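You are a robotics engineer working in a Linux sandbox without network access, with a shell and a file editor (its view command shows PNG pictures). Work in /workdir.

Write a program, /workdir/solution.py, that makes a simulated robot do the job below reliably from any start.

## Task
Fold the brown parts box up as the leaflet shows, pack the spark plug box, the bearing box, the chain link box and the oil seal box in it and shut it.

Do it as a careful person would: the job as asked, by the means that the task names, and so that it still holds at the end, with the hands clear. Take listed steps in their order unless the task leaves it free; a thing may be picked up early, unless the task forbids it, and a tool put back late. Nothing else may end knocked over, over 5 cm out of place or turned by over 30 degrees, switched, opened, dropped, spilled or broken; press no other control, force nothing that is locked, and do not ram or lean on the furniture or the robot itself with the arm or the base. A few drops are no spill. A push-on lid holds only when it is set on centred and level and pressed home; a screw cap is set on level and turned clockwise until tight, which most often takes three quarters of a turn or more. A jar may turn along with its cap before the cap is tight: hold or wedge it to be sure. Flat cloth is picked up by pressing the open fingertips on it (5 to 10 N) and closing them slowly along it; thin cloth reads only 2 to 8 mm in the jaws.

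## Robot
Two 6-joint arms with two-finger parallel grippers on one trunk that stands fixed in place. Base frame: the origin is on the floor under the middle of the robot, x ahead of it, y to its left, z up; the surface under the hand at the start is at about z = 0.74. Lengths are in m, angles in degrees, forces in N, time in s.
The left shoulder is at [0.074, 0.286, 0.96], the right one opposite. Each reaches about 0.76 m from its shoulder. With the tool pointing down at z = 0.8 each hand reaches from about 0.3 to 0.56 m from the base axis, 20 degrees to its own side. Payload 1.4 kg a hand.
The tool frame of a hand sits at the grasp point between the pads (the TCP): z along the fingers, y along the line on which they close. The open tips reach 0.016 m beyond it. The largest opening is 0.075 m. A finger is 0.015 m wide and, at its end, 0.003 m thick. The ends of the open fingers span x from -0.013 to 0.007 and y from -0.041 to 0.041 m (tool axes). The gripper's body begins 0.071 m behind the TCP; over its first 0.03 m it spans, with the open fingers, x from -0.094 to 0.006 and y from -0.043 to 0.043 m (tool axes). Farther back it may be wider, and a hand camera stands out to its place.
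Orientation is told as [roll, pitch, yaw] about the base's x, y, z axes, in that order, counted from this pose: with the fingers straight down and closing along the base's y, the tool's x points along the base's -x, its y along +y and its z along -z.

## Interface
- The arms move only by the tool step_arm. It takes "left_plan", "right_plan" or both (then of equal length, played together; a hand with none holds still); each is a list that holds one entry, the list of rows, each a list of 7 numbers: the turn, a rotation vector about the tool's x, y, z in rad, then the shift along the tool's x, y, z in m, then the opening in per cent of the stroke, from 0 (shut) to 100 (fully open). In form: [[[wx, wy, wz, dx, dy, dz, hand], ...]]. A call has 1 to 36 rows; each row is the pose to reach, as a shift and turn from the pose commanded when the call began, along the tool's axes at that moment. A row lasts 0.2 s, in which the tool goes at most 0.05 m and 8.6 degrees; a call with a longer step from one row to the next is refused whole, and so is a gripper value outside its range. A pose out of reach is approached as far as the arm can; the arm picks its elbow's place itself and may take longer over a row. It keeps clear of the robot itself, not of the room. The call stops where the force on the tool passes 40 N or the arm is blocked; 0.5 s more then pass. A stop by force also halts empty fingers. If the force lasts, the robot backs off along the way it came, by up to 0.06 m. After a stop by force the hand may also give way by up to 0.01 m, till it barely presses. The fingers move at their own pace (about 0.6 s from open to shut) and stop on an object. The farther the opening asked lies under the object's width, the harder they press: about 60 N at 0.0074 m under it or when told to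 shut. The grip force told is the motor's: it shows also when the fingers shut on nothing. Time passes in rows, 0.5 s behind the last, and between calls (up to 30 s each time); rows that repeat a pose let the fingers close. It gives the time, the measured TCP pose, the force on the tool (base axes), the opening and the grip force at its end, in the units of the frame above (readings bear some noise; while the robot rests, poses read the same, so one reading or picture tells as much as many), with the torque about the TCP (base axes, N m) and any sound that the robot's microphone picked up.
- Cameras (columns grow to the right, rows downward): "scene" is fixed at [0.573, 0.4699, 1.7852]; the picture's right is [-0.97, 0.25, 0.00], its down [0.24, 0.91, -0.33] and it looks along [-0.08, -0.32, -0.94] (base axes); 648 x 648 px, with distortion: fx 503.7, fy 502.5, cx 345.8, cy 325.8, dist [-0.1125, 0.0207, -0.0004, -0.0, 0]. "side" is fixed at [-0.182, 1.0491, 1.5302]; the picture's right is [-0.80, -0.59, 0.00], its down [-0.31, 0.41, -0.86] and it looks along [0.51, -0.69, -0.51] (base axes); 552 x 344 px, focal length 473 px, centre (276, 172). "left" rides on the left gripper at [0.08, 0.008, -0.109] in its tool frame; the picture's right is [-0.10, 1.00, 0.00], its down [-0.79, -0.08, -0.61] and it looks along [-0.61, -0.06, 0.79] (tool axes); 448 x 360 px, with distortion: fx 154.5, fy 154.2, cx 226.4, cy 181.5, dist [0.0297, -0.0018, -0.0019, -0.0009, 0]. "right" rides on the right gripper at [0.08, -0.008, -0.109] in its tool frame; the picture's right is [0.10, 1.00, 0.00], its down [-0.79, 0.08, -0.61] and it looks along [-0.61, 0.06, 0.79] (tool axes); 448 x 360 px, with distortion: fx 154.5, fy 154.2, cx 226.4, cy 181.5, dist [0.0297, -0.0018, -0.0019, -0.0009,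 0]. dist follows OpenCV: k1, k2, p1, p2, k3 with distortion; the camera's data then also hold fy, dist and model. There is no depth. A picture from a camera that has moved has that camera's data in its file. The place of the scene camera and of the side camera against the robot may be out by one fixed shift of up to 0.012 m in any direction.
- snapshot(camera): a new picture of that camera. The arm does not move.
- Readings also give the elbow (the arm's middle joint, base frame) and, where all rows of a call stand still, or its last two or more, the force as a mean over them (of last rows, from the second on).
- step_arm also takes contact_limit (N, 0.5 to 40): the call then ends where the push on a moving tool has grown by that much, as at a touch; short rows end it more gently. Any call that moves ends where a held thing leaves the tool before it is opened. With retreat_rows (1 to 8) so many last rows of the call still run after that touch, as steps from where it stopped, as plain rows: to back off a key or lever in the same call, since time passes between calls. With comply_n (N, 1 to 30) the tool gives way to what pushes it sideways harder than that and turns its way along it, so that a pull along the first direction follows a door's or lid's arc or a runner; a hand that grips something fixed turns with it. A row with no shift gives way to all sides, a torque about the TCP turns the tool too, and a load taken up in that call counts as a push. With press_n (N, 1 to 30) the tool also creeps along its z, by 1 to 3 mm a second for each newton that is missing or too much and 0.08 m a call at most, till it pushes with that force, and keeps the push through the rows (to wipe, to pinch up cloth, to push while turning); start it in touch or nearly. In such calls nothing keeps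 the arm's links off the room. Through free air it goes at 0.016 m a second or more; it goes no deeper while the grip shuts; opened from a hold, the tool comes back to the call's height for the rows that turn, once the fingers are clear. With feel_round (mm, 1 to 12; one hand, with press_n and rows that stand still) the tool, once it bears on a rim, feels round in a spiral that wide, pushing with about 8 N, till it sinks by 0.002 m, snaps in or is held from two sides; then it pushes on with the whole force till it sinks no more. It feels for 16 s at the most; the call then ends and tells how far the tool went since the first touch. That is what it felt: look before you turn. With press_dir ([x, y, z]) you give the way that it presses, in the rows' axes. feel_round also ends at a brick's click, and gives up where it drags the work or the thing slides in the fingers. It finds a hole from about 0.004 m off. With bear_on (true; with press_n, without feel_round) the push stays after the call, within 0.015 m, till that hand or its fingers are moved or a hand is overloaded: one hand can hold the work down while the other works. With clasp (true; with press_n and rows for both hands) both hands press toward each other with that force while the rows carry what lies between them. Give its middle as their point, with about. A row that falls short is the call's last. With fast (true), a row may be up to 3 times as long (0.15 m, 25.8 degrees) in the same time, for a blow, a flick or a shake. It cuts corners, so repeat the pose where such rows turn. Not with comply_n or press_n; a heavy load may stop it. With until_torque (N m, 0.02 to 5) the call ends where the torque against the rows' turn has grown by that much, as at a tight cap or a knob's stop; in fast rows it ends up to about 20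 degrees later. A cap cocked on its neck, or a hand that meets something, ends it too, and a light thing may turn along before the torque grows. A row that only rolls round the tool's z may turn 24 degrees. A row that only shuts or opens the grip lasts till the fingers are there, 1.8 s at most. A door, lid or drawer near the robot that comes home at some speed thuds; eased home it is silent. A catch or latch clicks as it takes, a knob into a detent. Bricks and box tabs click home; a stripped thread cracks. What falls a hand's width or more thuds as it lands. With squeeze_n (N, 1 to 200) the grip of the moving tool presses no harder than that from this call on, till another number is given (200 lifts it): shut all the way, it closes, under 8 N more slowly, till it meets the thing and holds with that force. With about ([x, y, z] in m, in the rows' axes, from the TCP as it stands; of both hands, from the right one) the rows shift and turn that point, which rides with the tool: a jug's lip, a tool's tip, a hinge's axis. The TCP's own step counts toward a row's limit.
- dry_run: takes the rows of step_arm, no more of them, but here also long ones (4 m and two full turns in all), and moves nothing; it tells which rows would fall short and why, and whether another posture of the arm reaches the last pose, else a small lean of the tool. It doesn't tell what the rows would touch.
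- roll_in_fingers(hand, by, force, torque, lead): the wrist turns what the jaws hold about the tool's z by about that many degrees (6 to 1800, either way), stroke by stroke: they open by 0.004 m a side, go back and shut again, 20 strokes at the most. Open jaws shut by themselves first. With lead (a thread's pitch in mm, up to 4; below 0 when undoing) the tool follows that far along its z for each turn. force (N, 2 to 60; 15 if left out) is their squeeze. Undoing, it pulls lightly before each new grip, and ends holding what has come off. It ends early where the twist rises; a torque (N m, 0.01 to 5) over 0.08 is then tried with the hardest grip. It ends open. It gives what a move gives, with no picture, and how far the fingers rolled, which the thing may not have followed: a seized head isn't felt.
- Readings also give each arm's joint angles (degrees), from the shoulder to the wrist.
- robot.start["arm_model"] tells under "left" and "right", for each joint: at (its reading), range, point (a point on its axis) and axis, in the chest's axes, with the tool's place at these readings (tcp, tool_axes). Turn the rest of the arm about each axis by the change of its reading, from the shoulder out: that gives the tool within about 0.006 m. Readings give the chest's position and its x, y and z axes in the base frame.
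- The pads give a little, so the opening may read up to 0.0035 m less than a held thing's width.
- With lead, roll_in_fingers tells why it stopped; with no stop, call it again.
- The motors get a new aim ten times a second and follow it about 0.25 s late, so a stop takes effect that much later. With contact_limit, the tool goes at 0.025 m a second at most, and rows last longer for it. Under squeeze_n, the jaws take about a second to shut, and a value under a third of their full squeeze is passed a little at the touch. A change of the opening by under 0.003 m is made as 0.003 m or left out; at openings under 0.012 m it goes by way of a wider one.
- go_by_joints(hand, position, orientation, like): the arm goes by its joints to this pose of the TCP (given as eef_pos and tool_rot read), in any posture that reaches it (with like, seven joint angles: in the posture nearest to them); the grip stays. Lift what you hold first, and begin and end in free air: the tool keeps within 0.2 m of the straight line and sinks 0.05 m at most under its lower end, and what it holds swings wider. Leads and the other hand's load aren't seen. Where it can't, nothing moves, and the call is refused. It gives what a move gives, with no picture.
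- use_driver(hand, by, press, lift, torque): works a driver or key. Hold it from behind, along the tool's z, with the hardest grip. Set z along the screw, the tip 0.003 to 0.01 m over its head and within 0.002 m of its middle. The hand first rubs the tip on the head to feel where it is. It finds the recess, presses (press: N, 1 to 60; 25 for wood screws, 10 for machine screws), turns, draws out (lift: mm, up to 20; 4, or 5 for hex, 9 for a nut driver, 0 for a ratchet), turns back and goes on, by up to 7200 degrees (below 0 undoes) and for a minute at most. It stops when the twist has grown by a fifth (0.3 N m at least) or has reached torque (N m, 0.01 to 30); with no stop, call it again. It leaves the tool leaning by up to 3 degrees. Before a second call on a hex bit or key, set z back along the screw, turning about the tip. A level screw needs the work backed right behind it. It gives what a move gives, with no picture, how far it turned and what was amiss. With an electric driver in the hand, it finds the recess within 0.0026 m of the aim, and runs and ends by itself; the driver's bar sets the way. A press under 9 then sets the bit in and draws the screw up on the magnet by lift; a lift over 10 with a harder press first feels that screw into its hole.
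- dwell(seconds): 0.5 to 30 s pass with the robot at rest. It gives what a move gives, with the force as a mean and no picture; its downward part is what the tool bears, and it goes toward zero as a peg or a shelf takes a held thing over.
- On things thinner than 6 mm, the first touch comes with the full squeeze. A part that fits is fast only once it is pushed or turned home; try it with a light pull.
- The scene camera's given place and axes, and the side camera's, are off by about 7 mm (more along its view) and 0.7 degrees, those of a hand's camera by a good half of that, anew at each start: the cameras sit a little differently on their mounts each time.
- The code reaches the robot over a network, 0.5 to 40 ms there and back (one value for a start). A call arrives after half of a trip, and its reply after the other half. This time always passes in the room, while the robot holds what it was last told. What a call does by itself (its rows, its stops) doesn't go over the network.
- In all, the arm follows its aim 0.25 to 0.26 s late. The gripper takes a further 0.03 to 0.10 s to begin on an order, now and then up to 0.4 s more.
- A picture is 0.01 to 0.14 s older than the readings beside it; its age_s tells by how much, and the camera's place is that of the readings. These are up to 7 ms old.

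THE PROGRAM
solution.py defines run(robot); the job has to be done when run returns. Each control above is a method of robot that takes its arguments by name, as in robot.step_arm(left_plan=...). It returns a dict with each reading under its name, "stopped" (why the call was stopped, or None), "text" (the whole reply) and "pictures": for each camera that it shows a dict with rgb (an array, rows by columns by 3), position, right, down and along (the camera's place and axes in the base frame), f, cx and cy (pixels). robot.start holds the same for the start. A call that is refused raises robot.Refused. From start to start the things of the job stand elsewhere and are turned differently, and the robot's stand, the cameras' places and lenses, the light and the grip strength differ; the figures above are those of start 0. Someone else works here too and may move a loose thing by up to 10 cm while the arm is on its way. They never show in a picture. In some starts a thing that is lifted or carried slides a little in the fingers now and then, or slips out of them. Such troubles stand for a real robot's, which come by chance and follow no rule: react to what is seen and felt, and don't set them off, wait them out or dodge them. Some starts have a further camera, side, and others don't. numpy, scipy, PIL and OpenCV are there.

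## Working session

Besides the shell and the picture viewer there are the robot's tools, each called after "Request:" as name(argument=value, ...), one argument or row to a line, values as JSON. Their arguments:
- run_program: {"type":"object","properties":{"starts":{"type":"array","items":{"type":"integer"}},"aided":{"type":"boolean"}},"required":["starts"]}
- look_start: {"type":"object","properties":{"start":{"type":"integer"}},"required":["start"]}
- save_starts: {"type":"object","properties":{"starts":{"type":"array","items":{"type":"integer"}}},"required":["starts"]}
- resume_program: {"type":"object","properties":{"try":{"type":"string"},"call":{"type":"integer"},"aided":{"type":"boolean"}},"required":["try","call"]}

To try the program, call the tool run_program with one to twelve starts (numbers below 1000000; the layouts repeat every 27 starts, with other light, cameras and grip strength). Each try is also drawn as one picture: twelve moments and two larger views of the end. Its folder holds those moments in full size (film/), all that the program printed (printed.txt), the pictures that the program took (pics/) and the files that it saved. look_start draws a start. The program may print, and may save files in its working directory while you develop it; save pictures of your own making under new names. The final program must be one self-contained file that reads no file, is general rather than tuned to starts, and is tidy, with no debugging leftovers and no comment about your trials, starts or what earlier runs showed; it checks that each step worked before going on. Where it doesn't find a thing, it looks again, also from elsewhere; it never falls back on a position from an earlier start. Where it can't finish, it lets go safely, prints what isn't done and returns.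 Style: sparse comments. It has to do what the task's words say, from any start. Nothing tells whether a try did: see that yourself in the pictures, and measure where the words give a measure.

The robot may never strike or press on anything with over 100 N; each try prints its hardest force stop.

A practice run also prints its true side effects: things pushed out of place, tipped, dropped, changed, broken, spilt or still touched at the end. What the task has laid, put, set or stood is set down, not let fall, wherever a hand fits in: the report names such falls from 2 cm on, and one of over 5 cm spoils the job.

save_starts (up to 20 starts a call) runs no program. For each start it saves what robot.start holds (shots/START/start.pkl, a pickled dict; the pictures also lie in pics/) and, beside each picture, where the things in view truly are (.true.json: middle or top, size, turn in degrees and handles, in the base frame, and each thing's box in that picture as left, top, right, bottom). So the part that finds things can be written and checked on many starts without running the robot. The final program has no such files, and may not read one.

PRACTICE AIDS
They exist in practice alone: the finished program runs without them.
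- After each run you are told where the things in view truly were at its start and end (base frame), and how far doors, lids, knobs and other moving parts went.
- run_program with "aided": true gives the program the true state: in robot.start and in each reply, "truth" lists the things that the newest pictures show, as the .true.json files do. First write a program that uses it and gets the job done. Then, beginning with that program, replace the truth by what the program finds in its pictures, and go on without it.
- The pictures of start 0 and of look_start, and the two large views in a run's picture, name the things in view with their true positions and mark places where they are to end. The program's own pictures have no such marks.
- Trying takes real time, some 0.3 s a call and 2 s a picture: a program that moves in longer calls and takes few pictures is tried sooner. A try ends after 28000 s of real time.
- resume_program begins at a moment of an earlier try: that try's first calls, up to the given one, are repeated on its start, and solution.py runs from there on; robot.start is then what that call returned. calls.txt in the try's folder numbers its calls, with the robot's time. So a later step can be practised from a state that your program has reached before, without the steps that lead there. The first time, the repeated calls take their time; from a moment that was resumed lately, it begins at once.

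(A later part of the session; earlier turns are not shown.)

```bash
cd /workdir && cat src/e_table.py src/f_bench.py src/g_place.py
```

```text
from d_eye import *  # build: drop

BOARD, BOARD_THICK = (180, 240), 9
LEAFLET, LEAFLET_LEAN = (297, 420), 30
ITEMS = {"bearing box": (46, 46, 18), "spark plug box": (23, 88, 22),
         "chain link box": (36, 60, 18), "oil seal box": (50, 54, 17)}
COLOURS = {"bearing box": (-0.36, 0.44), "spark plug box": (0.16, -0.9), "chain link box": (0.88, -0.08),
           "oil seal box": (-0.44, -0.34), "rag": (0.72, -0.42), "card": (0.17, -0.32), "dim card": (0.33, -0.52),
           "dark card": (0.48, -0.8), "grey": (0, -0.03)}


def rectangle(a, b):
    return [(-a / 2, -b / 2), (a / 2, -b / 2), (a / 2, b / 2), (-a / 2, b / 2)]


def find_card(picture, B, angles, span, turn):
    """Searches round B for the card's outline against the table."""
    edges = Edges(picture, frames_of(B, angles), masked=False)
    pick = np.flatnonzero(edges.free)
    pick = pick[::max(1, len(pick) // 70)]
    local = apply(inv(B), edges.points[pick]), edges.out[pick] @ B[:3, :3], edges.along[pick] @ B[:3, :3]
    return picture.search(*local, WARMTH, (B[0, 3], B[1, 3], yaw_of(B)), span, turn)


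def find_board(picture):
    points, outward = along_outline(rectangle(*BOARD), 15)
    return picture.search(points + 7 * Z, outward, cross(outward, Z), WARMTH, (450, -230, 0), (200, 240), 90)


def find_leaflet(picture):
    points, outward = along_outline(rectangle(*LEAFLET), 20)
    low, R = points[:, 0] < 40, rot(Y, LEAFLET_LEAN - 90)
    points, outward = points[low], outward[low]
    return picture.search((points + (LEAFLET[0] / 2, 0, 0)) @ R.T, outward @ R.T, cross(outward, Z) @ R.T,
                          SHADE, (650, 560, 0), (190, 230), 42)


def find_table_edge(picture):
    """The farthest line across the whole view at which the table may end toward the robot."""
    xs = np.arange(160, 350, 3.0)
    grid = np.dstack([*np.meshgrid(xs, np.arange(-350, 650, 10.0)), np.full((100, len(xs)), TABLE)])
    pixels = picture.project(grid)
    tones = picture.at(picture.tones, pixels) / CONTRAST
    steps = cv2.dilate(norm(tones[:, 3:] - tones[:, :-3]), np.ones((1, 3)))
    strength = np.ma.median(np.ma.masked_where(picture.at(picture.robot, pixels)[:, 3:] < 1e5, steps), 0).filled(0)
    return xs[3:][strength >= min(1.2, 0.7 * strength.max())].max() - 8


def patches(picture, name):
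    """The pixels of each patch of a thing's colour, the largest first."""
    logs = np.log(picture.rgb + 12)
    hue = logs[..., [0, 2]] - logs[..., 1:2]
    nearest = np.argmin([norm(hue - vec(*colour).astype("f4")) for colour in COLOURS.values()], 0)
    mask = ((nearest == list(COLOURS).index(name)) & (picture.rgb.max(-1) > 35) & (picture.robot > 0)).astype("u1")
    mask = cv2.morphologyEx(cv2.morphologyEx(mask, cv2.MORPH_CLOSE, np.ones((3, 3))), cv2.MORPH_OPEN, np.ones((3, 3)))
    contours = cv2.findContours(mask, cv2.RETR_EXTERNAL, cv2.CHAIN_APPROX_NONE)[0]
    return [c[:, 0] for c in sorted(contours, key=cv2.contourArea, reverse=True)[:6]]


def find_rag(picture):
    """A sphere round the rag, if there is one."""
    for patch in patches(picture, "rag")[:1]:
        (x, y), radius = cv2.minEnclosingCircle(picture.on_plane(patch, TABLE + 20)[:, :2].astype("f4"))
        if 60 < radius < 220:
            return vec(x, y, TABLE, 0.9 * radius)
    return vec(0, 0, 0, 0)


def find_item(picture, name, floor, near=None):
    """The pose and the extents (short, long, high) of a small box that lies on whatever has the height floor(x, y)."""
    directions = np.c_[cos(np.arange(0, 360, 10)), sin(np.arange(0, 360, 10))].T
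    hidden = cv2.dilate((picture.robot < 1e5).astype("u1"), np.ones((5, 5))) > 0
    a, b, c = ITEMS[name]
    found = []
    for patch in patches(picture, name):
        x, y, z = picture.on_plane(patch.mean(0), TABLE + 20)[0]
        scale = picture.focal[0] / norm(picture.T[:3, 3] - (x, y, z))
        area = cv2.contourArea(cv2.convexHull(patch)) / scale ** 2
        if not (0.25 * a * c < area < 6 * a * b and 150 < x < 850 and abs(y) < 650) or (near is not None and norm(near[:2] - (x, y)) > 130):
            continue
        spans = patch @ directions
        seen = ~picture.at(hidden, patch[spans.argmax(0)])
        if seen.sum() < 20:
            continue
        for size, unlikely in (((a, b, c), 0), ((c, b, a), 0.7), ((c, a, b), 1.2)):
            shape = corners((-size[0] / 2, -size[1] / 2, 0), (size[0] / 2, size[1] / 2, size[2]))

            def misses(u):
                reach = (picture.project(apply(flat_pose(*u[:3], floor(x, y)), shape)) @ directions).max(0)
                return np.r_[(reach - spans.max(0) - u[3])[seen], 2 * (u[3] - 0.5)]

            for yaw in (0, 45, 90, 135):
                fit = least_squares(misses, (x, y, yaw, 0), loss="soft_l1", max_nfev=12)
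                found.append((np.abs(fit.fun).mean() / scale + unlikely, flat_pose(*fit.x[:3], floor(x, y)), vec(*size)))
    miss, *item = min(found, key=lambda f: f[0], default=[np.inf])
    return item if miss < 4 else None
from e_table import *  # build: drop

BOTH = (LEFT, RIGHT)
AHEAD = rot(Z, -90)
SWING = {"side": (0, 120), "front ear": (-50, 130), "back ear": (-50, 130), "front": (0, 96),
         "inner": (-4, 95), "back": (0, 96), "lid": (-10, 96), "wing": (-6, 130), "flap": (-6, 110)}
VIEWS = [(30, 20, 120, 10, 10, 0), (0, 20, 110, 30, 10, 80), (20, 40, 100, 40, 25, 0), (40, 70, 80, 5, 30, 0),
         (10, 110, 80, 25, 20, 30), (0, -10, 80, 8, 0, 70), (30, 0, 80, 30, 10, -25)]


def hand(side, out=0, back=0, turn=0):
    """Fingers down, the hand leaning out to its own side and back toward the robot, its camera turned outward."""
    return facing((-side * np.tan(np.radians(out)), np.tan(np.radians(back)), -1), rot(Z, side * turn) @ -Y)


def outside(*distances):
    d = np.stack(np.broadcast_arrays(*distances), -1)
    return norm(d.clip(0)) + d.max(-1).clip(None, 0)


def block_gap(T, size, points):
    x, y, z = np.moveaxis(apply(inv(T), points), -1, 0)
    return outside(np.abs(x) - size[0] / 2, np.abs(y) - size[1] / 2, np.where(z > size[2], z - size[2], -99))


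def apart(A, B):
    """How far the box's walls lie apart in two of its poses."""
    return norm(A[:2, 3] - B[:2, 3]) + 2 * abs(wrap(yaw_of(A) - yaw_of(B)))


def merits(pictures, B, angles):
    return vec(*[(agreement([picture], B, angles) - 0.35).sum() for picture in pictures])


def scan(pictures, B, angles, name):
    """The angle of a hinge that the pictures bear out best."""
    def best(trials):
        return max(trials, key=lambda a: merits(pictures, B, {**angles, name: a}).sum() - min(1.5, abs(a - angles[name]) / 12))

    coarse = best([angles[name], *range(*SWING[name if name in SWING else name[0]], 5)])
    return best(coarse + np.arange(-3, 4, 1.5))


def fit_box(pictures, B, angles, unsure, loose):
    """The box's pose and angles from a rough pose; the unsure hinges are searched all through their swing."""
    for picture in pictures:
        picture.correct(np.zeros(6))
    B, _ = align(pictures[:1], B, angles, (2, 5), reaches=(5, 3, 2))
    for picture in pictures[1:]:
        align([picture], B, angles, reaches=(6, 3))
        near, change = merits([picture], B, angles), picture.change
        picture.correct(np.zeros(6))
        align([picture], B, angles, reaches=(20, 12, 6, 3))
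        if merits([picture], B, angles) < near:
            picture.correct(change)
    B, angles = align(pictures, B, angles, (1, 2), dict.fromkeys(loose, 2), (4, 2))
    for name in unsure * min(2, len(unsure)):
        angles[name] = scan(pictures, B, angles, name)
    B, angles = align(pictures, B, angles, (1, 2), dict.fromkeys(unsure, 1.5), (3, 2))
    return merits(pictures, B, angles).clip(0).sum(), B, angles


class Bench(Rig):
    """What is known of the table: the box's pose B and its hinges' angles, and the things round it."""

    def __init__(self, robot):
        super().__init__(robot)
        self.angles, self.fixed, self.packed = {name: 0.0 for name in HINGES if name != "top"}, set(), set()
        data = robot.start["pictures"]["scene"]
        self.scene = camera_pose(data)
        picture = self.picture(data=data)
        self.B, _ = find_card(picture, flat_pose(450, 150, 0), self.angles, (170, 250), 180)
        self.survey(picture)

    def way(self, point, R, tip=TIP, opening=None, push=(0, 0, 0), speed=150):
        """A way given in the box frame."""
        turn = self.B[:3, :3]
        return Way(apply(self.B, point), turn @ R, tip, opening, turn @ vec(*push), speed)

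    def go(self, side, *ways, **options):
        self.move({side: ways}, **options)

    def here(self, side, tip=TIP):
        return apply(inv(self.B), self.arms[side].tip(tip))

    def park(self, *sides, farther=0):
        for s in sides:
            way = Way((240 - farther / 3, -s * (350 + farther), 950), AHEAD @ hand(s, 0, 0, 20))
            if norm(self.arms[s].tip() - way.point) > 25:
                self.travel(s, way)

    def picture(self, side=None, data=None):
        """A picture from one hand's camera or else the scene camera, with the robot masked."""
        own = self.arms.get(side)
        camera = own.name if own else "scene"
        data = data or self.call("snapshot", camera=camera)["pictures"][camera]
        picture = Picture(data, own.now @ own.mount, (1.5, 3), own.tip()) if own else Picture(data, self.scene, (0.02, 0.5))
        for arm in self.arms.values():
            if arm is not own:
                picture.hide_spheres(arm.bulk(arm.q, arm.width))
        if own:
            for part in (finger_points(own.width, (-1,)), finger_points(own.width, (1,)), corners((-94, -60, -105), (6, 60, -68))):
                picture.hide_hull(apply(own.now, part))
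        return picture

    def look(self, *sides, expect=None):
        return self.locate([self.picture(side) for side in (None, *sides)], expect)

    def locate(self, pictures, expect=None, span=(120, 40)):
        """Finds the box anew; expect holds the likely angles of the hinges that have moved."""
        angles, unsure = {**self.angles, **(expect or {})}, list(expect or ())
        loose = [name for name, angle in angles.items() if angle and name not in self.fixed]
        fits = [fit_box(pictures, self.B, angles, unsure, loose)]
        found, _ = find_card(pictures[0], self.B, fits[0][2], *span)
        if apart(found, fits[0][1]) > 7:
            fits.append(fit_box(pictures, found, angles, unsure, loose))
        merit, B, angles = max(fits, key=lambda fit: fit[0])
        if merit < 15:
            raise Failed("the box isn't seen")
        self.B, self.angles = B, angles
        return pictures

    def survey(self, picture):
        """Finds the things round the box in a scene picture."""
        self.edge, self.rag = find_table_edge(picture), find_rag(picture)
        self.leaflet, _ = find_leaflet(picture)
        seen = picture.robot.copy()
        for name, T in fold(self.angles).items():
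            picture.hide_hull(apply(self.B @ T, [(x, y, 0) for x, y in PANELS[name][3]]))
        self.board, _ = find_board(picture)
        picture.robot = seen
        found = {name: find_item(picture, name, self.floor) for name in ITEMS if name not in self.packed}
        self.items = {name: item for name, item in found.items() if item}

    def floor(self, x, y):
        point = vec(x, y, TABLE)
        if block_gap(self.board, (*BOARD, BOARD_THICK), point) < 0:
            return TABLE + BOARD_THICK
        return TABLE + THICK * (beyond(PANELS["bottom"][3], apply(inv(self.B), point)) < 0)

    def clearance(self, points):
        x, y, z = np.moveaxis(apply(inv(self.leaflet), points), -1, 0)
        gaps = [outside(z * sin(LEAFLET_LEAN) - x * cos(LEAFLET_LEAN), np.abs(y) - LEAFLET[1] / 2, z - LEAFLET[0]),
                norm(points - self.rag[:3]) - self.rag[3], block_gap(self.board, (*BOARD, BOARD_THICK), points)]
        return np.min(gaps + [block_gap(T, size, points) for T, size in self.items.values()], 0)

    def room(self, spheres):
        card = [slab_gap(spheres, self.B @ T, PANELS[name][3], 0, THICK) for name, T in fold(self.angles).items()]
        return min(super().room(spheres), (self.clearance(spheres[:, :3]) - spheres[:, 3]).min(), *card)

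    def sight(self, side):
        """The hand camera's picture of the blank with its true pose fitted, if the blank shows well in it."""
        picture = self.picture(side)
        picture.shift_by(self.B @ inv(find_card(picture, self.B, self.angles, 60, 12)[0]))
        picture.slack = (8, 40)
        align([picture], self.B, self.angles, reaches=(14, 9, 5, 3, 2))
        clear = agreement([picture], self.B, self.angles)
        return picture if len(clear) > 80 and clear.mean() > 0.42 else None

    def fit_arms(self, sights, seen):
        """Fits the joints' offsets and the blank's place to sights (side, joint angles, camera pose in the box frame)."""
        def misses(u):
            self.B, rows = flat_pose(*u[:3]), [(u[:3] - (*seen[:2, 3], yaw_of(seen))) / (20, 20, 2)]
            for s, own in zip(BOTH, u[3:].reshape(2, 9)):
                self.arms[s].offset, self.arms[s].shift = own[:6], own[6:]
                rows.append(own / np.repeat((3, 12), (6, 3)))
            for s, q, camera in sights:
                arm = self.arms[s]
                E = inv(pose(None, arm.shift) @ arm.fk(q + arm.offset) @ arm.mount) @ self.B @ camera
                E = arm.mount @ E @ inv(arm.mount)
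                rows += [1.2 * rotvec(E[:3, :3]), 0.7 * (apply(E, TIP) - TIP)]
            return np.concatenate(rows)

        u = np.r_[self.B[:2, 3], yaw_of(seen) + wrap(yaw_of(self.B) - yaw_of(seen)),
                  *[np.r_[self.arms[s].offset, self.arms[s].shift] for s in BOTH]]
        misses(least_squares(misses, u, loss="soft_l1", f_scale=1.5, max_nfev=12).x)

    def calibrate(self, views):
        """Measures how the hands and the scene camera truly lie, by looking at the flat blank."""
        self.park(*BOTH)
        self.look()
        seen, sights = self.B, []
        before = [(arm, arm.offset, arm.shift) for arm in self.arms.values()]
        for s in BOTH:
            arm, shots = self.arms[s], []
            for x, y, z, *posture in views:
                middle = np.minimum(self.B[:3, 3], (470, 170 - s * 60, TABLE))
                way = Way(middle + AHEAD @ (s * x, y, z), AHEAD @ hand(s, *posture), opening=STROKE)
                q, miss, _ = arm.solve(way.point, way.R)
                if miss > 3 or self.room(arm.bulk(q, STROKE)) < 20:
                    continue
                self.travel(s, way)
                picture = self.sight(s)
                if picture:
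                    shots.append((picture.data, arm.width))
                    sights.append((s, arm.q, inv(self.B) @ picture.T))
                    if len(shots) in (1, 3, 6):
                        arm.mount = fit_mount(arm.told_mount, shots)
                    self.fit_arms(sights, seen)
            self.park(s)
        fitted, self.B = self.B, seen
        picture, = self.look()
        if apart(self.B, seen) > 4 or min(sum(sight[0] == s for sight in sights) for s in BOTH) < len(views) / 2:
            for arm, offset, shift in before:
                arm.offset, arm.shift = offset, shift
            raise Failed("the blank wasn't seen well, or has moved")
        picture.believed, picture.slack = camera_pose(picture.data), (0.7, 12)
        picture.shift_by(fitted @ inv(self.B))
        align([picture], fitted, self.angles, reaches=(5, 3, 2, 2))
        self.scene, self.B = picture.T, fitted
        self.survey(picture)
from f_bench import *  # build: drop

TCP = vec(0, 0, 0)
TOOL = np.vstack([FINGER, HAND, (-43, 0, -205, 50)])


class Mover(Bench):
    """Finds a place where the hands can do a piece of work on the box, and slides the box there."""

    def card_spheres(self, margin):
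        points = carry(frames_of(np.eye(4), self.angles), RIM_PANEL, RIM)[::4]
        return np.c_[points, np.full(len(points), margin)]

    def crowding(self, places, spheres, hands=False):
        """For each place (x, y, yaw), how badly these spheres of the box frame would lack room."""
        x, y, yaw = np.array(places, float).T[..., None]
        a, b, z, r = spheres.T
        points = np.dstack(np.broadcast_arrays(x + a * cos(yaw) - b * sin(yaw), y + a * sin(yaw) + b * cos(yaw), z + TABLE))
        body = np.maximum(points[..., 0] - 175, points[..., 2] - 890) if hands else np.inf
        return (r - np.minimum(self.clearance(points), body)).max(1).clip(0)

    def strain(self, place, probes, starts):
        """How far the hands would have to lean off their postures with the box at this place."""
        B, total = flat_pose(*place), 0
        for i, (side, point, R, weight) in enumerate(probes):
            starts[i], miss, lean = self.arms[side].solve(apply(B, point), B[:3, :3] @ R, TIP, starts.get(i))
            total += miss ** 2 + weight * (lean / 3) ** 2
        return total

    def better_place(self, probes, slack):
        """The place where the hands take these postures best, unless the present one is nearly as good."""
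        tools = np.vstack([np.c_[(TOOL[:, :3] - TIP) @ R.T + point, TOOL[:, 3] + 6] for _, point, R, _ in probes])
        card, starts = self.card_spheres(14), {}

        def costs(places, allowed=0):
            x, y, yaw = places.T
            lack = (self.crowding(places, card) - allowed, self.crowding(places, tools, True) - allowed, self.edge + 62 - allowed - x)
            return (np.clip(lack, 0, None) ** 2).sum(0) / 4 + (wrap(yaw + 90) / 10) ** 2 + (y / 100) ** 2 + ((x - 390) / 80) ** 2

        here = np.array([[*self.B[:2, 3], yaw_of(self.B)]])
        least, best = costs(here, 7)[0] + self.strain(here[0], probes, starts) - slack, None
        for x in range(280, 520, 15):
            for yaw in (-90, -80, -100, -70, -110, -60, -120):
                places = np.array([(x, y, yaw) for y in range(-20, 300, 8)], float)
                cheap = costs(places) if least > ((yaw + 90) / 10) ** 2 else vec(least)
                if cheap.min() < least:
                    total = cheap.min() + self.strain(places[cheap.argmin()], probes, starts)
                    if total < least:
                        least, best = total, places[cheap.argmin()]
        return best

    def track_to(self, place):
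        """Places through which the box slides to the given one, clear of what lies round it."""
        start = vec(*self.B[:2, 3], place[2] - wrap(place[2] - yaw_of(self.B)))
        line = np.linspace(start, place, int(max(norm((place - start) * (1, 1, 3.5)) / 25, 1)) + 1)
        grid = np.array(list(itertools.product(np.arange(-120, 121, 10.0), repeat=2)))
        card, hops = self.card_spheres(45), norm(grid[:, None] - grid) ** 2
        cost, came = np.where(norm(grid) == 0, 0, np.inf), []
        for x, y, yaw in line[1:]:
            places = np.c_[grid + (x, y), np.full(len(grid), yaw)]
            came.append((cost + hops).argmin(1))
            lack = self.crowding(places, card)
            cost = (cost + hops).min(1) + lack ** 2 + 30 * (lack - 31).clip(0) ** 2 + 5 * (self.edge + 50 - places[:, 0]).clip(0) ** 2
        k = norm(grid).argmin()
        for point, source in zip(line[:0:-1], came[::-1]):
            point[:2] += grid[k]
            k = source[k]
        return line

    def drag(self, track):
        """Slides the flat blank along the first part of a track, under a fingertip of each hand."""
        track = track[np.abs(track[:, 2] - track[0, 2]) <= 50]
        across = rot(Z, -track[:, 2].mean()) @ Y
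        R, spots = {s: AHEAD @ hand(s, 15, 10) for s in BOTH}, {}
        for s in BOTH:
            spots[s] = THICK * Z + min((-s * r * across for r in (120, 110, 85)),
                                       key=lambda p: max(-8, min(beyond(panel[3], p) for panel in PANELS.values())))

        def at(s, place, up=0, **options):
            return Way(apply(flat_pose(*place), spots[s]) + up * Z, R[s], **options)

        for s in BOTH:
            self.travel(s, at(s, track[0], 60, opening=0))
        self.stay(*BOTH)
        self.move({s: [at(s, track[0], 10), at(s, track[0], speed=40), at(s, track[0], push=-10 * Z)] for s in BOTH})
        pull = dict.fromkeys(BOTH, 8)
        for s in BOTH:
            spots[s][2] = self.here(s)[2]
        for a, b in zip(track, track[1:]):
            ahead = {s: unit(at(s, b).point - at(s, a).point) for s in BOTH}
            self.move({s: [at(s, b, push=pull[s] * ahead[s] - 8 * Z, speed=100)] for s in BOTH})
            pull = {s: np.clip(pull[s] + 0.7 * self.arms[s].lacking(at(s, b), ahead[s]), 2, 16) for s in BOTH}
        self.move({s: [at(s, b, push=pull[s] * ahead[s] - 8 * Z), at(s, b, push=-8 * Z), at(s, b), at(s, b, 70)] for s in BOTH})
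        self.B = flat_pose(*track[-1])
        self.look(*BOTH)

    def stay(self, *sides):
        """Looks once more before the hands come down."""
        before = self.B
        self.look(*sides)
        if apart(before, self.B) > 20:
            raise Failed("the box has moved")

    def take_wall(self, R):
        """Grips the right side wall from above, and gives the point that is held."""
        grip = vec(96.5, 0, 39 if self.packed else 31.5)
        self.travel(RIGHT, self.way(grip + 65 * Z, R, TCP, 32))
        self.stay(RIGHT)
        wall = turn_about(*hinge(("side", RIGHT)), self.angles["side", RIGHT] - 90)
        self.go(RIGHT, *[self.way(apply(wall, grip + up * Z), wall[:3, :3] @ R, TCP, speed=100) for up in (40, 0)])
        self.go(RIGHT, *[self.way(grip, R, TCP, 0)] * 5, squeeze_n=30)
        if not 0.8 < self.arms[RIGHT].width < 7:
            raise Failed("the side wall isn't in the fingers")
        return grip

    def leave_wall(self, grip, R):
        self.go(RIGHT, *[self.way(grip + up * Z, R, TCP, 30) for up in (0, 0, 70)], squeeze_n=200)

    def shift(self, track):
        R, ways = hand(RIGHT, 0, 8), []
        grip = self.take_wall(R)
        for place in track[1:]:
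            self.B = flat_pose(*place)
            ways.append(self.way(grip, R, TCP, speed=100))
        self.go(RIGHT, *ways)
        self.leave_wall(grip, R)
        self.look(RIGHT)

    def place(self, probes, slack=8):
        """Brings the box to where the hands can take these postures; tells whether it had to be moved."""
        for strokes in range(9):
            goal = self.better_place(probes, slack + 2 * strokes)
            if goal is None:
                return strokes > 0
            if self.angles["side", RIGHT] > 60:
                self.park(LEFT)
                self.shift(self.track_to(goal))
            else:
                self.drag(self.track_to(goal))
        raise Failed("the box won't go to its place")
```

```bash
cd /workdir && cat src/h_fold.py src/i_shut.py
```

```text
from g_place import *  # build: drop

between = np.interp
FRONT_WORK = [probe for s in BOTH for probe in (
    (s, (s * 160, 0, 3), hand(s, 8), 3), (s, (s * 158, 0, 10), hand(s, 28, 6), 1),
    (s, (s * 10, 0, 3), hand(s, 22, 10), 0.3), (s, (s * 110, -120, 20), hand(s, 32, 15, -10), 0.5))] + [
    (RIGHT, (55, -195, 20), hand(RIGHT, 16, 16, 90), 1), (RIGHT, (55, -40, 20), hand(RIGHT, 16, 3, 90), 3),
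    (RIGHT, (96, 0, 15), hand(RIGHT, 0, -3), 1)]
BACK_WORK = [probe for s in BOTH for probe in (
    (s, (s * 110, 125, 20), hand(s, 32), 0.5), (s, (s * 55, 80, 33), hand(s, 8), 0.5),
    (s, (s * 35, -30, 3), hand(s, 18, 10), 0.3))] + [
    (RIGHT, (96, 0, 15), hand(RIGHT, 0, 40), 1), (RIGHT, (96, 35, 65), hand(RIGHT, 0, -10), 1),
    (RIGHT, (-55, 22, 10), hand(RIGHT, 20, 0, 90), 3), (RIGHT, (-35, -32, 10), hand(RIGHT, 20, 0, 90), 3),
    (RIGHT, (150, 205, 20), hand(RIGHT, 48, 12), 0.3)]


def touch(angles, name, x, y, R, tip=TIP, opening=0):
    """Where the tip is when the fingers touch a panel's outer face at (x, y), and the way they push."""
    T = fold(angles)[name]
    point = apply(T, (x, y, 0))
    fingers = apply(inv(T), (finger_points(opening) - tip) @ R.T + point)
    return point - T[:3, 2] * fingers[beyond(PANELS[name][3], fingers) < 0.5, 2].max(initial=0), T[:3, 2]


class Folder(Mover):
    """Puts the walls up. Each crease is bent well past its angle, because the card springs back."""

    def pushing(self, angles, name, x, y, R, force, gap=0, speed=70):
        point, normal = touch({**self.angles, **angles}, name, x, y, R)
        point -= gap * normal
        return self.way((*point[:2], max(point[2], 3)), R, opening=0, push=force * normal, speed=speed)

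    def hold(self, side, point, R, push):
        """One hand holds the box down while the other, already near its work, looks at it."""
        point = vec(*point)
        self.travel(side, self.way(point - 70 * R[:, 2], R, opening=0))
        self.stay(-side)
        self.go(side, self.way(point - 8 * R[:, 2], R), self.way(point, R, speed=40),
                self.way(point, R, push=push[2] * Z), self.way(point, R, push=push))

    def back_off(self, side, by=85):
        T = self.arms[side].jacobian(self.arms[side].goal)[0]
        self.go(side, *[Way(apply(T, TIP) - d * T[:3, 2], T[:3, :3]) for d in (0, by)])

    def start_side(self, s):
        """Pries a flat side up by pushing hard on its edge, so that friction lifts it."""
        R, u, root = hand(s, 8), s * X, vec(s * 96.5, 0, 0)
        tip = TIP + (0, 15 * np.sign(R[:, 1] @ u), 0)

        def at(reach, up, push=(0, 0, 0), speed=150):
            return self.way(root + reach * u + up * Z, R, tip, 30, push, speed)

        self.go(s, at(61, 20), at(60, 6, speed=50), at(60, 0, -7 * Z, 25), at(51.5, 0, -7 * u - 4 * Z, 20), at(51.5, 0, -3 * u - 12 * Z))
        z = self.here(s, tip)[2]
        ways = [at(51.5, z, -26 * u - 14 * Z)]
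        for a in range(0, 41, 5):
            push = -26 * min(1, 1.3 - a / 70) * (u * cos(a / 2) + Z * sin(a / 2)) + min(2.5, a / 5) * (Z * cos(a) - u * sin(a))
            ways.append(at(51.5 * cos(a), z + 51.5 * sin(a), push, 20))
        self.go(s, *ways)
        x, _, z = self.here(s, tip) - root
        self.go(s, at(s * x, z), at(s * x + 4, z + 2), at(62, 0.7 * z))

    def fold_side(self, name):
        s, R = name[1], hand(name[1], 28, 6)
        self.place(FRONT_WORK)
        self.travel(s, self.way((s * 170, 0, 70), hand(s, 8), opening=30))
        self.hold(-s, (-s * 10, 0, 3), hand(-s, 22, 10), (s * 8, 0, -33))
        for _ in range(3):
            if self.angles[name] < 9:
                self.start_side(s)
                self.look(s, expect={name: 15})
        if self.angles[name] < 9:
            raise Failed("the side won't come off the table")
        first = max(20, int(self.angles[name]))
        self.go(s, self.way((s * 160, 0, 22), R, opening=0), self.way((s * 156, 0, 8), R),
                *[self.pushing({name: a}, name, s * 138, 0, R, 4, speed=50) for a in (*range(first, 178, 10), 178)])
        self.wait(1.5)
        self.go(s, *[self.pushing({name: a}, name, s * 140, 0, R, 0) for a in (120, 100, 80, 65)], self.way((s * 140, 0, 80), R))
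        self.back_off(-s)
        self.look(s, expect={name: 86, ("front ear", s): -35, ("back ear", s): -35})

    def fold_ear(self, name):
        s, front = name[1], name[0] == "front ear"

        def at(a, force=1.2, speed=70):
            marks = (0, 45, 90, 150)
            R = hand(s, between(a, marks, (32, 20, 8, 3)))
            if front:
                R = hand(s, between(a, marks, (32, 25, 12, 5)), between(a, (0, 45, 110, 150), (15, 28, 28, 15)),
                         between(a, (0, 60, 120), (-10, -30, 0)))
            y = between(a, (30, 90), (120, 113))
            return self.pushing({name: a}, name, s * between(a, (30, 90), (113, 128)), -y if front else y, R, force, speed=speed)

        self.place(*((FRONT_WORK, 40) if front else (BACK_WORK,)))
        first = min(self.angles[name], 75) - 15
        self.travel(s, at(first, 0).backed(70))
        self.hold(-s, (-s * 35, 45 if front else -30, 3), hand(-s, 18, 10), (0, 0, -15))
        self.go(s, at(first, 0, 120), *[at(a) for a in (*np.arange(first + 15, 155, 15), 160)])
        self.wait(3)
        ways = [at(a, 0, 100) for a in range(145, 60, -15)]
        self.go(s, *ways, ways[-1].moved(60 * Z))
        self.back_off(-s)
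        self.look(s, expect={name: 88})

    def tip_over(self, name):
        """Tips the box on the hinge of a flat wall, so that the table gives the crease its first bend."""
        sense, angle, R = (-1, 60, hand(RIGHT, 0, -3)) if name == "front" else (1, 50, hand(RIGHT, 0, 40))
        self.park(LEFT)
        grip = self.take_wall(R)

        def at(a, down):
            T = turn_about(-sense * X, sense * 71.6 * Y, a)
            return self.way(apply(T, grip), T[:3, :3] @ R, TCP, push=-down * Z)

        self.go(RIGHT, *[at(a, 3) for a in np.linspace(0, angle, 8)[1:]])
        self.wait(2)
        self.go(RIGHT, *[at(a, 1) for a in np.linspace(angle, 0, 8)[1:]])
        self.leave_wall(grip, R)
        self.look(RIGHT, expect={name: 16})
        if self.angles[name] < 8:
            raise Failed(f"the {name} wall stays flat")

    def roll_front(self):
        """Stands the front wall up, rolls it over the ears and pinches its tabs home."""
        s, x, R = RIGHT, 55, hand(RIGHT, 16, 3, 90)
        self.place(FRONT_WORK, 40)
        if self.angles["front"] < 8:
            self.tip_over("front")

        def edge(a, force=3, off=0, up=0):
            R, down = hand(s, 16, between(a, (40, 90), (16, 3)), 90), between(a, (15, 90), (12, 18))
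            point = on_card({**self.angles, "front": a}, "inner", x, -184) + down * R[:, 2] + (0, -off - 1.5 - 0.12 * down, up)
            return self.way(point, R, opening=0, push=force * vec(0, 1, cos(a)), speed=70)

        def inner_tip(opening):
            return TIP + (0, np.sign(R[1, 1]) * (opening / 2 + 0.7), 0)

        def over(a, force):
            top, opening = between(a, (0, 40, 90), (0, 26, 72)), min(60, 10 + a)
            point, normal = touch({"front": 88, "top": top, "inner": a - top}, "inner", x, -167.4, R, inner_tip(opening), opening)
            return self.way(point, R, inner_tip(opening), opening, force * normal, 60)

        def down(a):
            along, normal = vec(0, sin(a), cos(a)), vec(0, cos(a), -sin(a))
            point = (x, -65, 53) + 44 * along - 1.5 * normal
            opening = np.clip(point[1] + 79, 12, 60)
            return self.way(point, R, inner_tip(opening), opening, 4 * normal + 3 * along, 50)

        self.travel(s, edge(self.angles["front"], 0, 12, 55))
        self.hold(LEFT, (-36, 20, 3), hand(LEFT, 22, 4, 40), (0, 0, -30))
        first = self.angles["front"]
        self.go(s, edge(first, 0, 12, 30), edge(first, 0, 12), *map(edge, np.linspace(first, 90, 9)))
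        self.go(s, *[over(a, 3) for a in (30, 45, 60, 60)])
        self.go(s, *[over(a, 4) for a in (75, 88, 88)])
        for leg in ((90, 105), (120, 135), (150, 160), (170, 180)):
            self.go(s, *map(down, leg))
        clicks = self.clicks
        for rock in (0, -8, -13, -17, 0, 8, -8, -15, -20):
            self.go(s, *[self.way((x, -68.5, 10), rot(X, rock) @ R, opening=0)] * 4)
            if self.clicks > clicks:
                break
        self.go(s, *[self.way((x, -68.5, 10), R, opening=opening) for opening in (0, 0, 0, 30, 30)], self.way((x, -68, 95), R))
        self.back_off(LEFT)
        self.look(s, expect={"front": 90, "inner": 90})
        if self.angles["front"] < 82 or self.angles["inner"] < 80:
            raise Failed("the front wall's tabs aren't home")

    def seat_front(self):
        s, R, top = RIGHT, hand(RIGHT, 16, 3, 90), vec(30, -67.5, 55)
        self.travel(s, self.way(top + 45 * Z, R, opening=0))
        self.stay(s)
        self.go(s, self.way(top + 6 * Z, R), self.way(top, R, speed=40), *[self.way(top, R, push=-24 * Z)] * 2)
        self.back_off(s, 50)
        self.fixed = {"front", "inner", *itertools.product(("side", "front ear"), BOTH)}
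        self.angles.update(dict.fromkeys(self.fixed, 90.0))

    def raise_back(self):
        s, R = RIGHT, hand(RIGHT, 48, 12)

        def at(a, force, lid=0, gap=0):
            return self.pushing({"back": a, "lid": lid}, ("wing", s), 116, 212, R, force, gap, 100)

        self.place(BACK_WORK, 30)
        if self.angles["back"] < 8:
            self.tip_over("back")
        outward = self.B[:3, 0]
        self.travel(s, at(self.angles["back"], 0, gap=6).moved(40 * outward + 50 * Z))
        self.hold(LEFT, (-35, -35, 3), hand(LEFT, 22, 15, 45), (0, 0, -18))
        first = self.angles["back"]
        under = at(first, 0, gap=6)
        self.go(s, under.moved(32 * outward), under, *[at(a, 2.5) for a in np.linspace(first, 90, 9)], at(90, 2.5, 8))
        self.look(s, expect={"back": 88, "lid": 6})
        raised = self.angles["back"] > 70
        ways = [at(a, 0) for a in (80, 65, 50, 35)]
        self.go(s, *ways, ways[-1].moved(45 * outward))
        self.back_off(LEFT)
        self.look(s, expect={"back": 14, "lid": 0})
        self.raised = raised
from h_fold import *  # build: drop

SLOTS = {"bearing box": (-55, 22), "spark plug box": (-35, -32), "chain link box": (8, 41), "oil seal box": (50, -19)}
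LID_WORK = [probe for s in BOTH for probe in (
    (s, (s * 160, 205, 20), hand(s, 42, 20), 0.5), (s, (s * 124, 205, 4), hand(s, 42, 20), 0.5),
    (s, (0, 175, 3), hand(s, 28, 22), 0.5))] + [
    (RIGHT, (58, 294, 4), hand(RIGHT, 55, 22), 0.5), (RIGHT, (110, 294, 20), hand(RIGHT, 55, 22), 0.5)]
SHUT_WORK = [(RIGHT, (118, 200, 15), hand(RIGHT, 55, 15), 0.5), (RIGHT, (25, 38, 78), hand(RIGHT, 38), 1),
             (LEFT, (-97, -45, 52), hand(LEFT, 55, 10), 1), (LEFT, (0, -100, 80), hand(LEFT, 35, 20, 90), 1)]


def footprint(T, size):
    return apply(T, corners((-size[0] / 2, -size[1] / 2, 0), (size[0] / 2, size[1] / 2, 0)))


class Packer(Folder):
    def grasp_for(self, T, size):
        """The tool's axes in an item's frame that the arm reaches best, both there and in the box."""
        arm, options = self.arms[RIGHT], []
        for turn in range(0, 360, 90 if size[1] - size[0] < 1 else 180):
            for lean in (20, 10, 0):
                R = rot(Z, turn - 90) @ hand(RIGHT, lean, 0, 90)
                _, miss, off = arm.solve(apply(T, 7 * Z), T[:3, :3] @ R)
                options.append((3 * miss + off + abs(lean - 18) * 0.15, R, lean))
        return min(options, key=lambda option: option[0])[1:]

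    def pack(self, name):
        s, arm = RIGHT, self.arms[RIGHT]
        self.place(BACK_WORK, 30)
        self.park(LEFT)
        if name not in self.items:
            raise Failed(f"the {name} isn't seen")
        for _ in range(4):
            T, size = self.items[name]
            R, lean = self.grasp_for(T, size)
            self.travel(s, Way(apply(T, 65 * Z), T[:3, :3] @ R, opening=min(STROKE, size[0] + 24)))
            self.items[name] = find_item(self.picture(s), name, self.floor, T[:3, 3])
            if not self.items[name]:
                del self.items[name]
                raise Failed(f"the {name} isn't where it was")
            if norm(self.items[name][0][:3, 3] - T[:3, 3]) < 15:
                break
        T, size = self.items.pop(name)
        R, lean = self.grasp_for(T, size)
        grip = Way(apply(T, 7 * Z), T[:3, :3] @ R, speed=60)
        self.go(s, grip.moved(30 * Z), grip)
        grip.opening = 0
        self.go(s, *[grip] * 6, squeeze_n=12)
        if abs(arm.width - size[0] + 1) > 5:
            raise Failed(f"the {name} isn't in the fingers")
        self.carrying = True
        self.go(s, grip.moved(65 * Z), carrying=True)
        slot = self.way((*SLOTS[name], 10), hand(s, lean, 0, 90))
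        self.travel(s, slot.moved(70 * Z), carrying=True)
        self.stay(s)
        if abs(arm.width - size[0] + 1) > 5:
            raise Failed(f"the {name} has left the fingers")

        def at(up, **options):
            return self.way((*SLOTS[name], 10 + up), hand(s, lean, 0, 90), **options)

        self.go(s, at(60), at(15), at(0, speed=40), at(0, push=-3 * Z), carrying=True)
        self.carrying = False
        self.go(s, *[at(0, opening=arm.width + 9)] * 3, at(75, speed=100))
        self.go(s, at(75, opening=STROKE), squeeze_n=200)
        self.items[name] = find_item(self.picture(s), name, self.floor, slot.point)
        self.note_packed()

    def note_packed(self):
        """Counts the items as packed that lie in the box, clear of where the wings and the flap come down."""
        for name, item in list(self.items.items()):
            if item:
                x, y, _ = apply(inv(self.B), footprint(*item)).T
                if np.abs(x).max() < 87 and -54 < y.min() and y.max() < 68:
                    self.packed.add(name)
            if not item or name in self.packed:
                del self.items[name]

    def follow(self, side, at, legs, force, most):
        """Pushes along legs of angles, each time as much harder as the tip had lagged behind."""
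        for leg in legs:
            self.go(side, *[at(a, force) for a in leg])
            way = at(leg[-1], 1)
            force = np.clip(force + 0.8 * self.arms[side].lacking(way, way.push), 0.1, most)

    def hoist(self):
        """Swings the lid up by its flap, so that it stays off the table for a finger to get under it."""
        s, R, outward = RIGHT, hand(RIGHT, 52, 15), self.B[:3, 0]

        def at(a, force=0, gap=0):
            return self.pushing({"back": a}, "flap", 58, 280, R, force, gap, 90)

        self.park(LEFT)
        self.travel(s, at(self.angles["back"], gap=12).moved(45 * outward + 15 * Z))
        self.stay(s)
        first = self.angles["back"]
        self.go(s, at(first, gap=12).moved(45 * outward), at(first, gap=8), at(first), *[at(a, 1.5) for a in np.linspace(first + 5, 60, 7)])
        self.go(s, *map(at, (50, 40, 30, 19)), at(19, gap=12), at(19, gap=12).moved(45 * outward))
        self.look(s, expect={"back": 12})
        if self.angles["back"] < 7:
            raise Failed("the lid stays on the table")

    def crease(self, name):
        """One hand presses the lid flat while the other bends the flap or a wing over."""
        s = RIGHT if name == "flap" else name[1]
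        if name == "flap":
            x, y, legs = 58, 294, [(40, 50, 60), (70, 80, 90), (100, 110), (120, 120)]
        else:
            x, y, legs = s * 124, 205, [(40, 50, 60), (70, 85, 100), (115, 130, 145), (160, 170, 176)]

        def at(a, force):
            R = hand(s, between(a, (30, 120), (42, 25)), 20)
            if name == "flap":
                R = hand(s, between(a, (30, 90), (55, 45)), between(a, (0, 60), (22, 12)))
            return self.pushing({"back": 0, "lid": 0, name: a}, name, x, y, R, force)

        def press(a, up=0, force=0):
            return self.way(on_card({"back": a}, "lid", 0, 170, -THICK - up), hand(-s, 28, 22), opening=0, push=-force * Z, speed=80)

        self.place(LID_WORK, 8 if name == "flap" else 30)
        if self.angles["back"] < 7:
            self.hoist()
        outward = s * self.B[:3, 0]
        self.travel(s, at(0, 0).moved(max(38, 112 - abs(x)) * outward + 20 * Z))
        self.travel(-s, press(self.angles["back"], 45))
        self.stay(s)
        first = self.angles["back"]
        self.move({s: [at(0, 0).moved(30 * outward + 6 * Z), at(0, 0).moved(Z)], -s: [press(first, 25), press(first, 10)]})
        self.go(-s, *map(press, np.linspace(first, 0, 5)), press(0, force=18))
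        self.follow(s, at, legs, 5, 14)
        most = legs[-1][-1]
        if name != "flap":
            self.go(s, *[at(most, 14)] * 2)
        ways = [at(a, 0) for a in range(most - 15, int(0.55 * most - 25), -15)]
        self.go(s, *ways, ways[-1].moved(40 * outward + 30 * Z))
        self.go(-s, press(0), press(0, 70))
        self.look(s, expect={name: 0.59 * most - 9, "back": 3})

    def shut(self):
        """One hand brings the lid over, the other tucks the flap in behind the front wall."""
        s, wall = RIGHT, vec(-87, -45, 52)
        Rw, Rf = hand(LEFT, 55, 10), hand(LEFT, 35, 20, 90)

        def raising(a, force, gap=0):
            R = hand(s, between(a, (90, 152, 175), (55, 38, 15)), between(a, (10, 80), (15, 0)))
            return self.pushing({"back": min(a, 90), "lid": max(a - 90, 0)}, "lid", between(a, (80, 120), (78, 35)), 207.7, R, force, gap, 80)

        def lid(ajar, force, along=0, reach=45, gap=0, speed=60):
            way = self.pushing({"back": 87, "lid": 93 - ajar}, "lid", 25, 122.7 + reach, hand(s, 38), force, gap, speed)
            way.push = way.push + along * self.B[:3, 1]
            return way

        def flap(ajar, a, force, gap=0, up=0):
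            way = self.pushing({"back": 86, "lid": 94 - ajar, "flap": a}, "flap", 0, 288, Rf, force, gap, 60)
            way.push = way.push + up * Z
            return way

        self.place(SHUT_WORK, 2)
        if self.angles["back"] < 7:
            self.hoist()
        self.travel(s, raising(self.angles["back"], 0, 4).moved(45 * self.B[:3, 0] + 15 * Z))
        self.travel(LEFT, self.way(wall + (-10, 0, 30), Rw, opening=0))
        self.stay(s)
        first = self.angles["back"]
        self.go(LEFT, self.way(wall + 3 * Z, Rw, speed=60), self.way(wall, Rw, push=-22 * Z))
        self.go(s, raising(first, 0, 4).moved(40 * self.B[:3, 0]), raising(first, 0, 4), *[raising(a, 1.5) for a in np.linspace(first, 90, 8)],
                *[raising(a, 2.5) for a in (100, 110, 120, 130)])
        self.follow(s, raising, [(138, 145), (152,)], 3, 8)
        self.go(s, *[lid(29, 150 / r, 80 / r, r) for r in (75, 60, 45)], lid(29, 3.5, -1))
        self.go(LEFT, self.way(wall, Rw), self.way(wall + (-45, -15, 20), Rw))
        self.look(*BOTH, expect={"back": 90, "lid": 58})
        ajar, rest = 180 - self.angles["back"] - self.angles["lid"], self.angles["flap"]
        self.travel(LEFT, flap(ajar, rest, 0, 20))
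        self.go(LEFT, flap(ajar, rest, 0, 2))
        self.move({s: [lid(29, f, -g) for f, g in ((3.5, 1), (4.5, 2), (6.5, 3), (8, 3.5))],
                   LEFT: [flap(ajar + k, a, 2 + k, up=0.4 * k) for k, a in enumerate((75, 87, 98, 106))]})
        self.note("flap in")  # build: drop
        self.move({s: [lid(24, 11, -3, speed=20), lid(19, 14, -3, speed=20)], LEFT: [flap(25, 106, 5), flap(20, 105, 5)]})
        self.note("e20")  # build: drop
        self.go(s, lid(12, 18, -2, speed=20))
        self.note("pressed")  # build: drop
        point = self.here(LEFT)
        self.move({s: [lid(12, 10)] * 2, LEFT: [self.way(point + (0, -22, 5), Rf), self.way(point + (-10, -22, 45), Rf)]})
        self.go(s, lid(4, 0), lid(4, 0, gap=15), lid(4, 0, gap=70))
        self.park(*BOTH)
        self.inspect({"back": 89, "lid": 92, "flap": 86})
```

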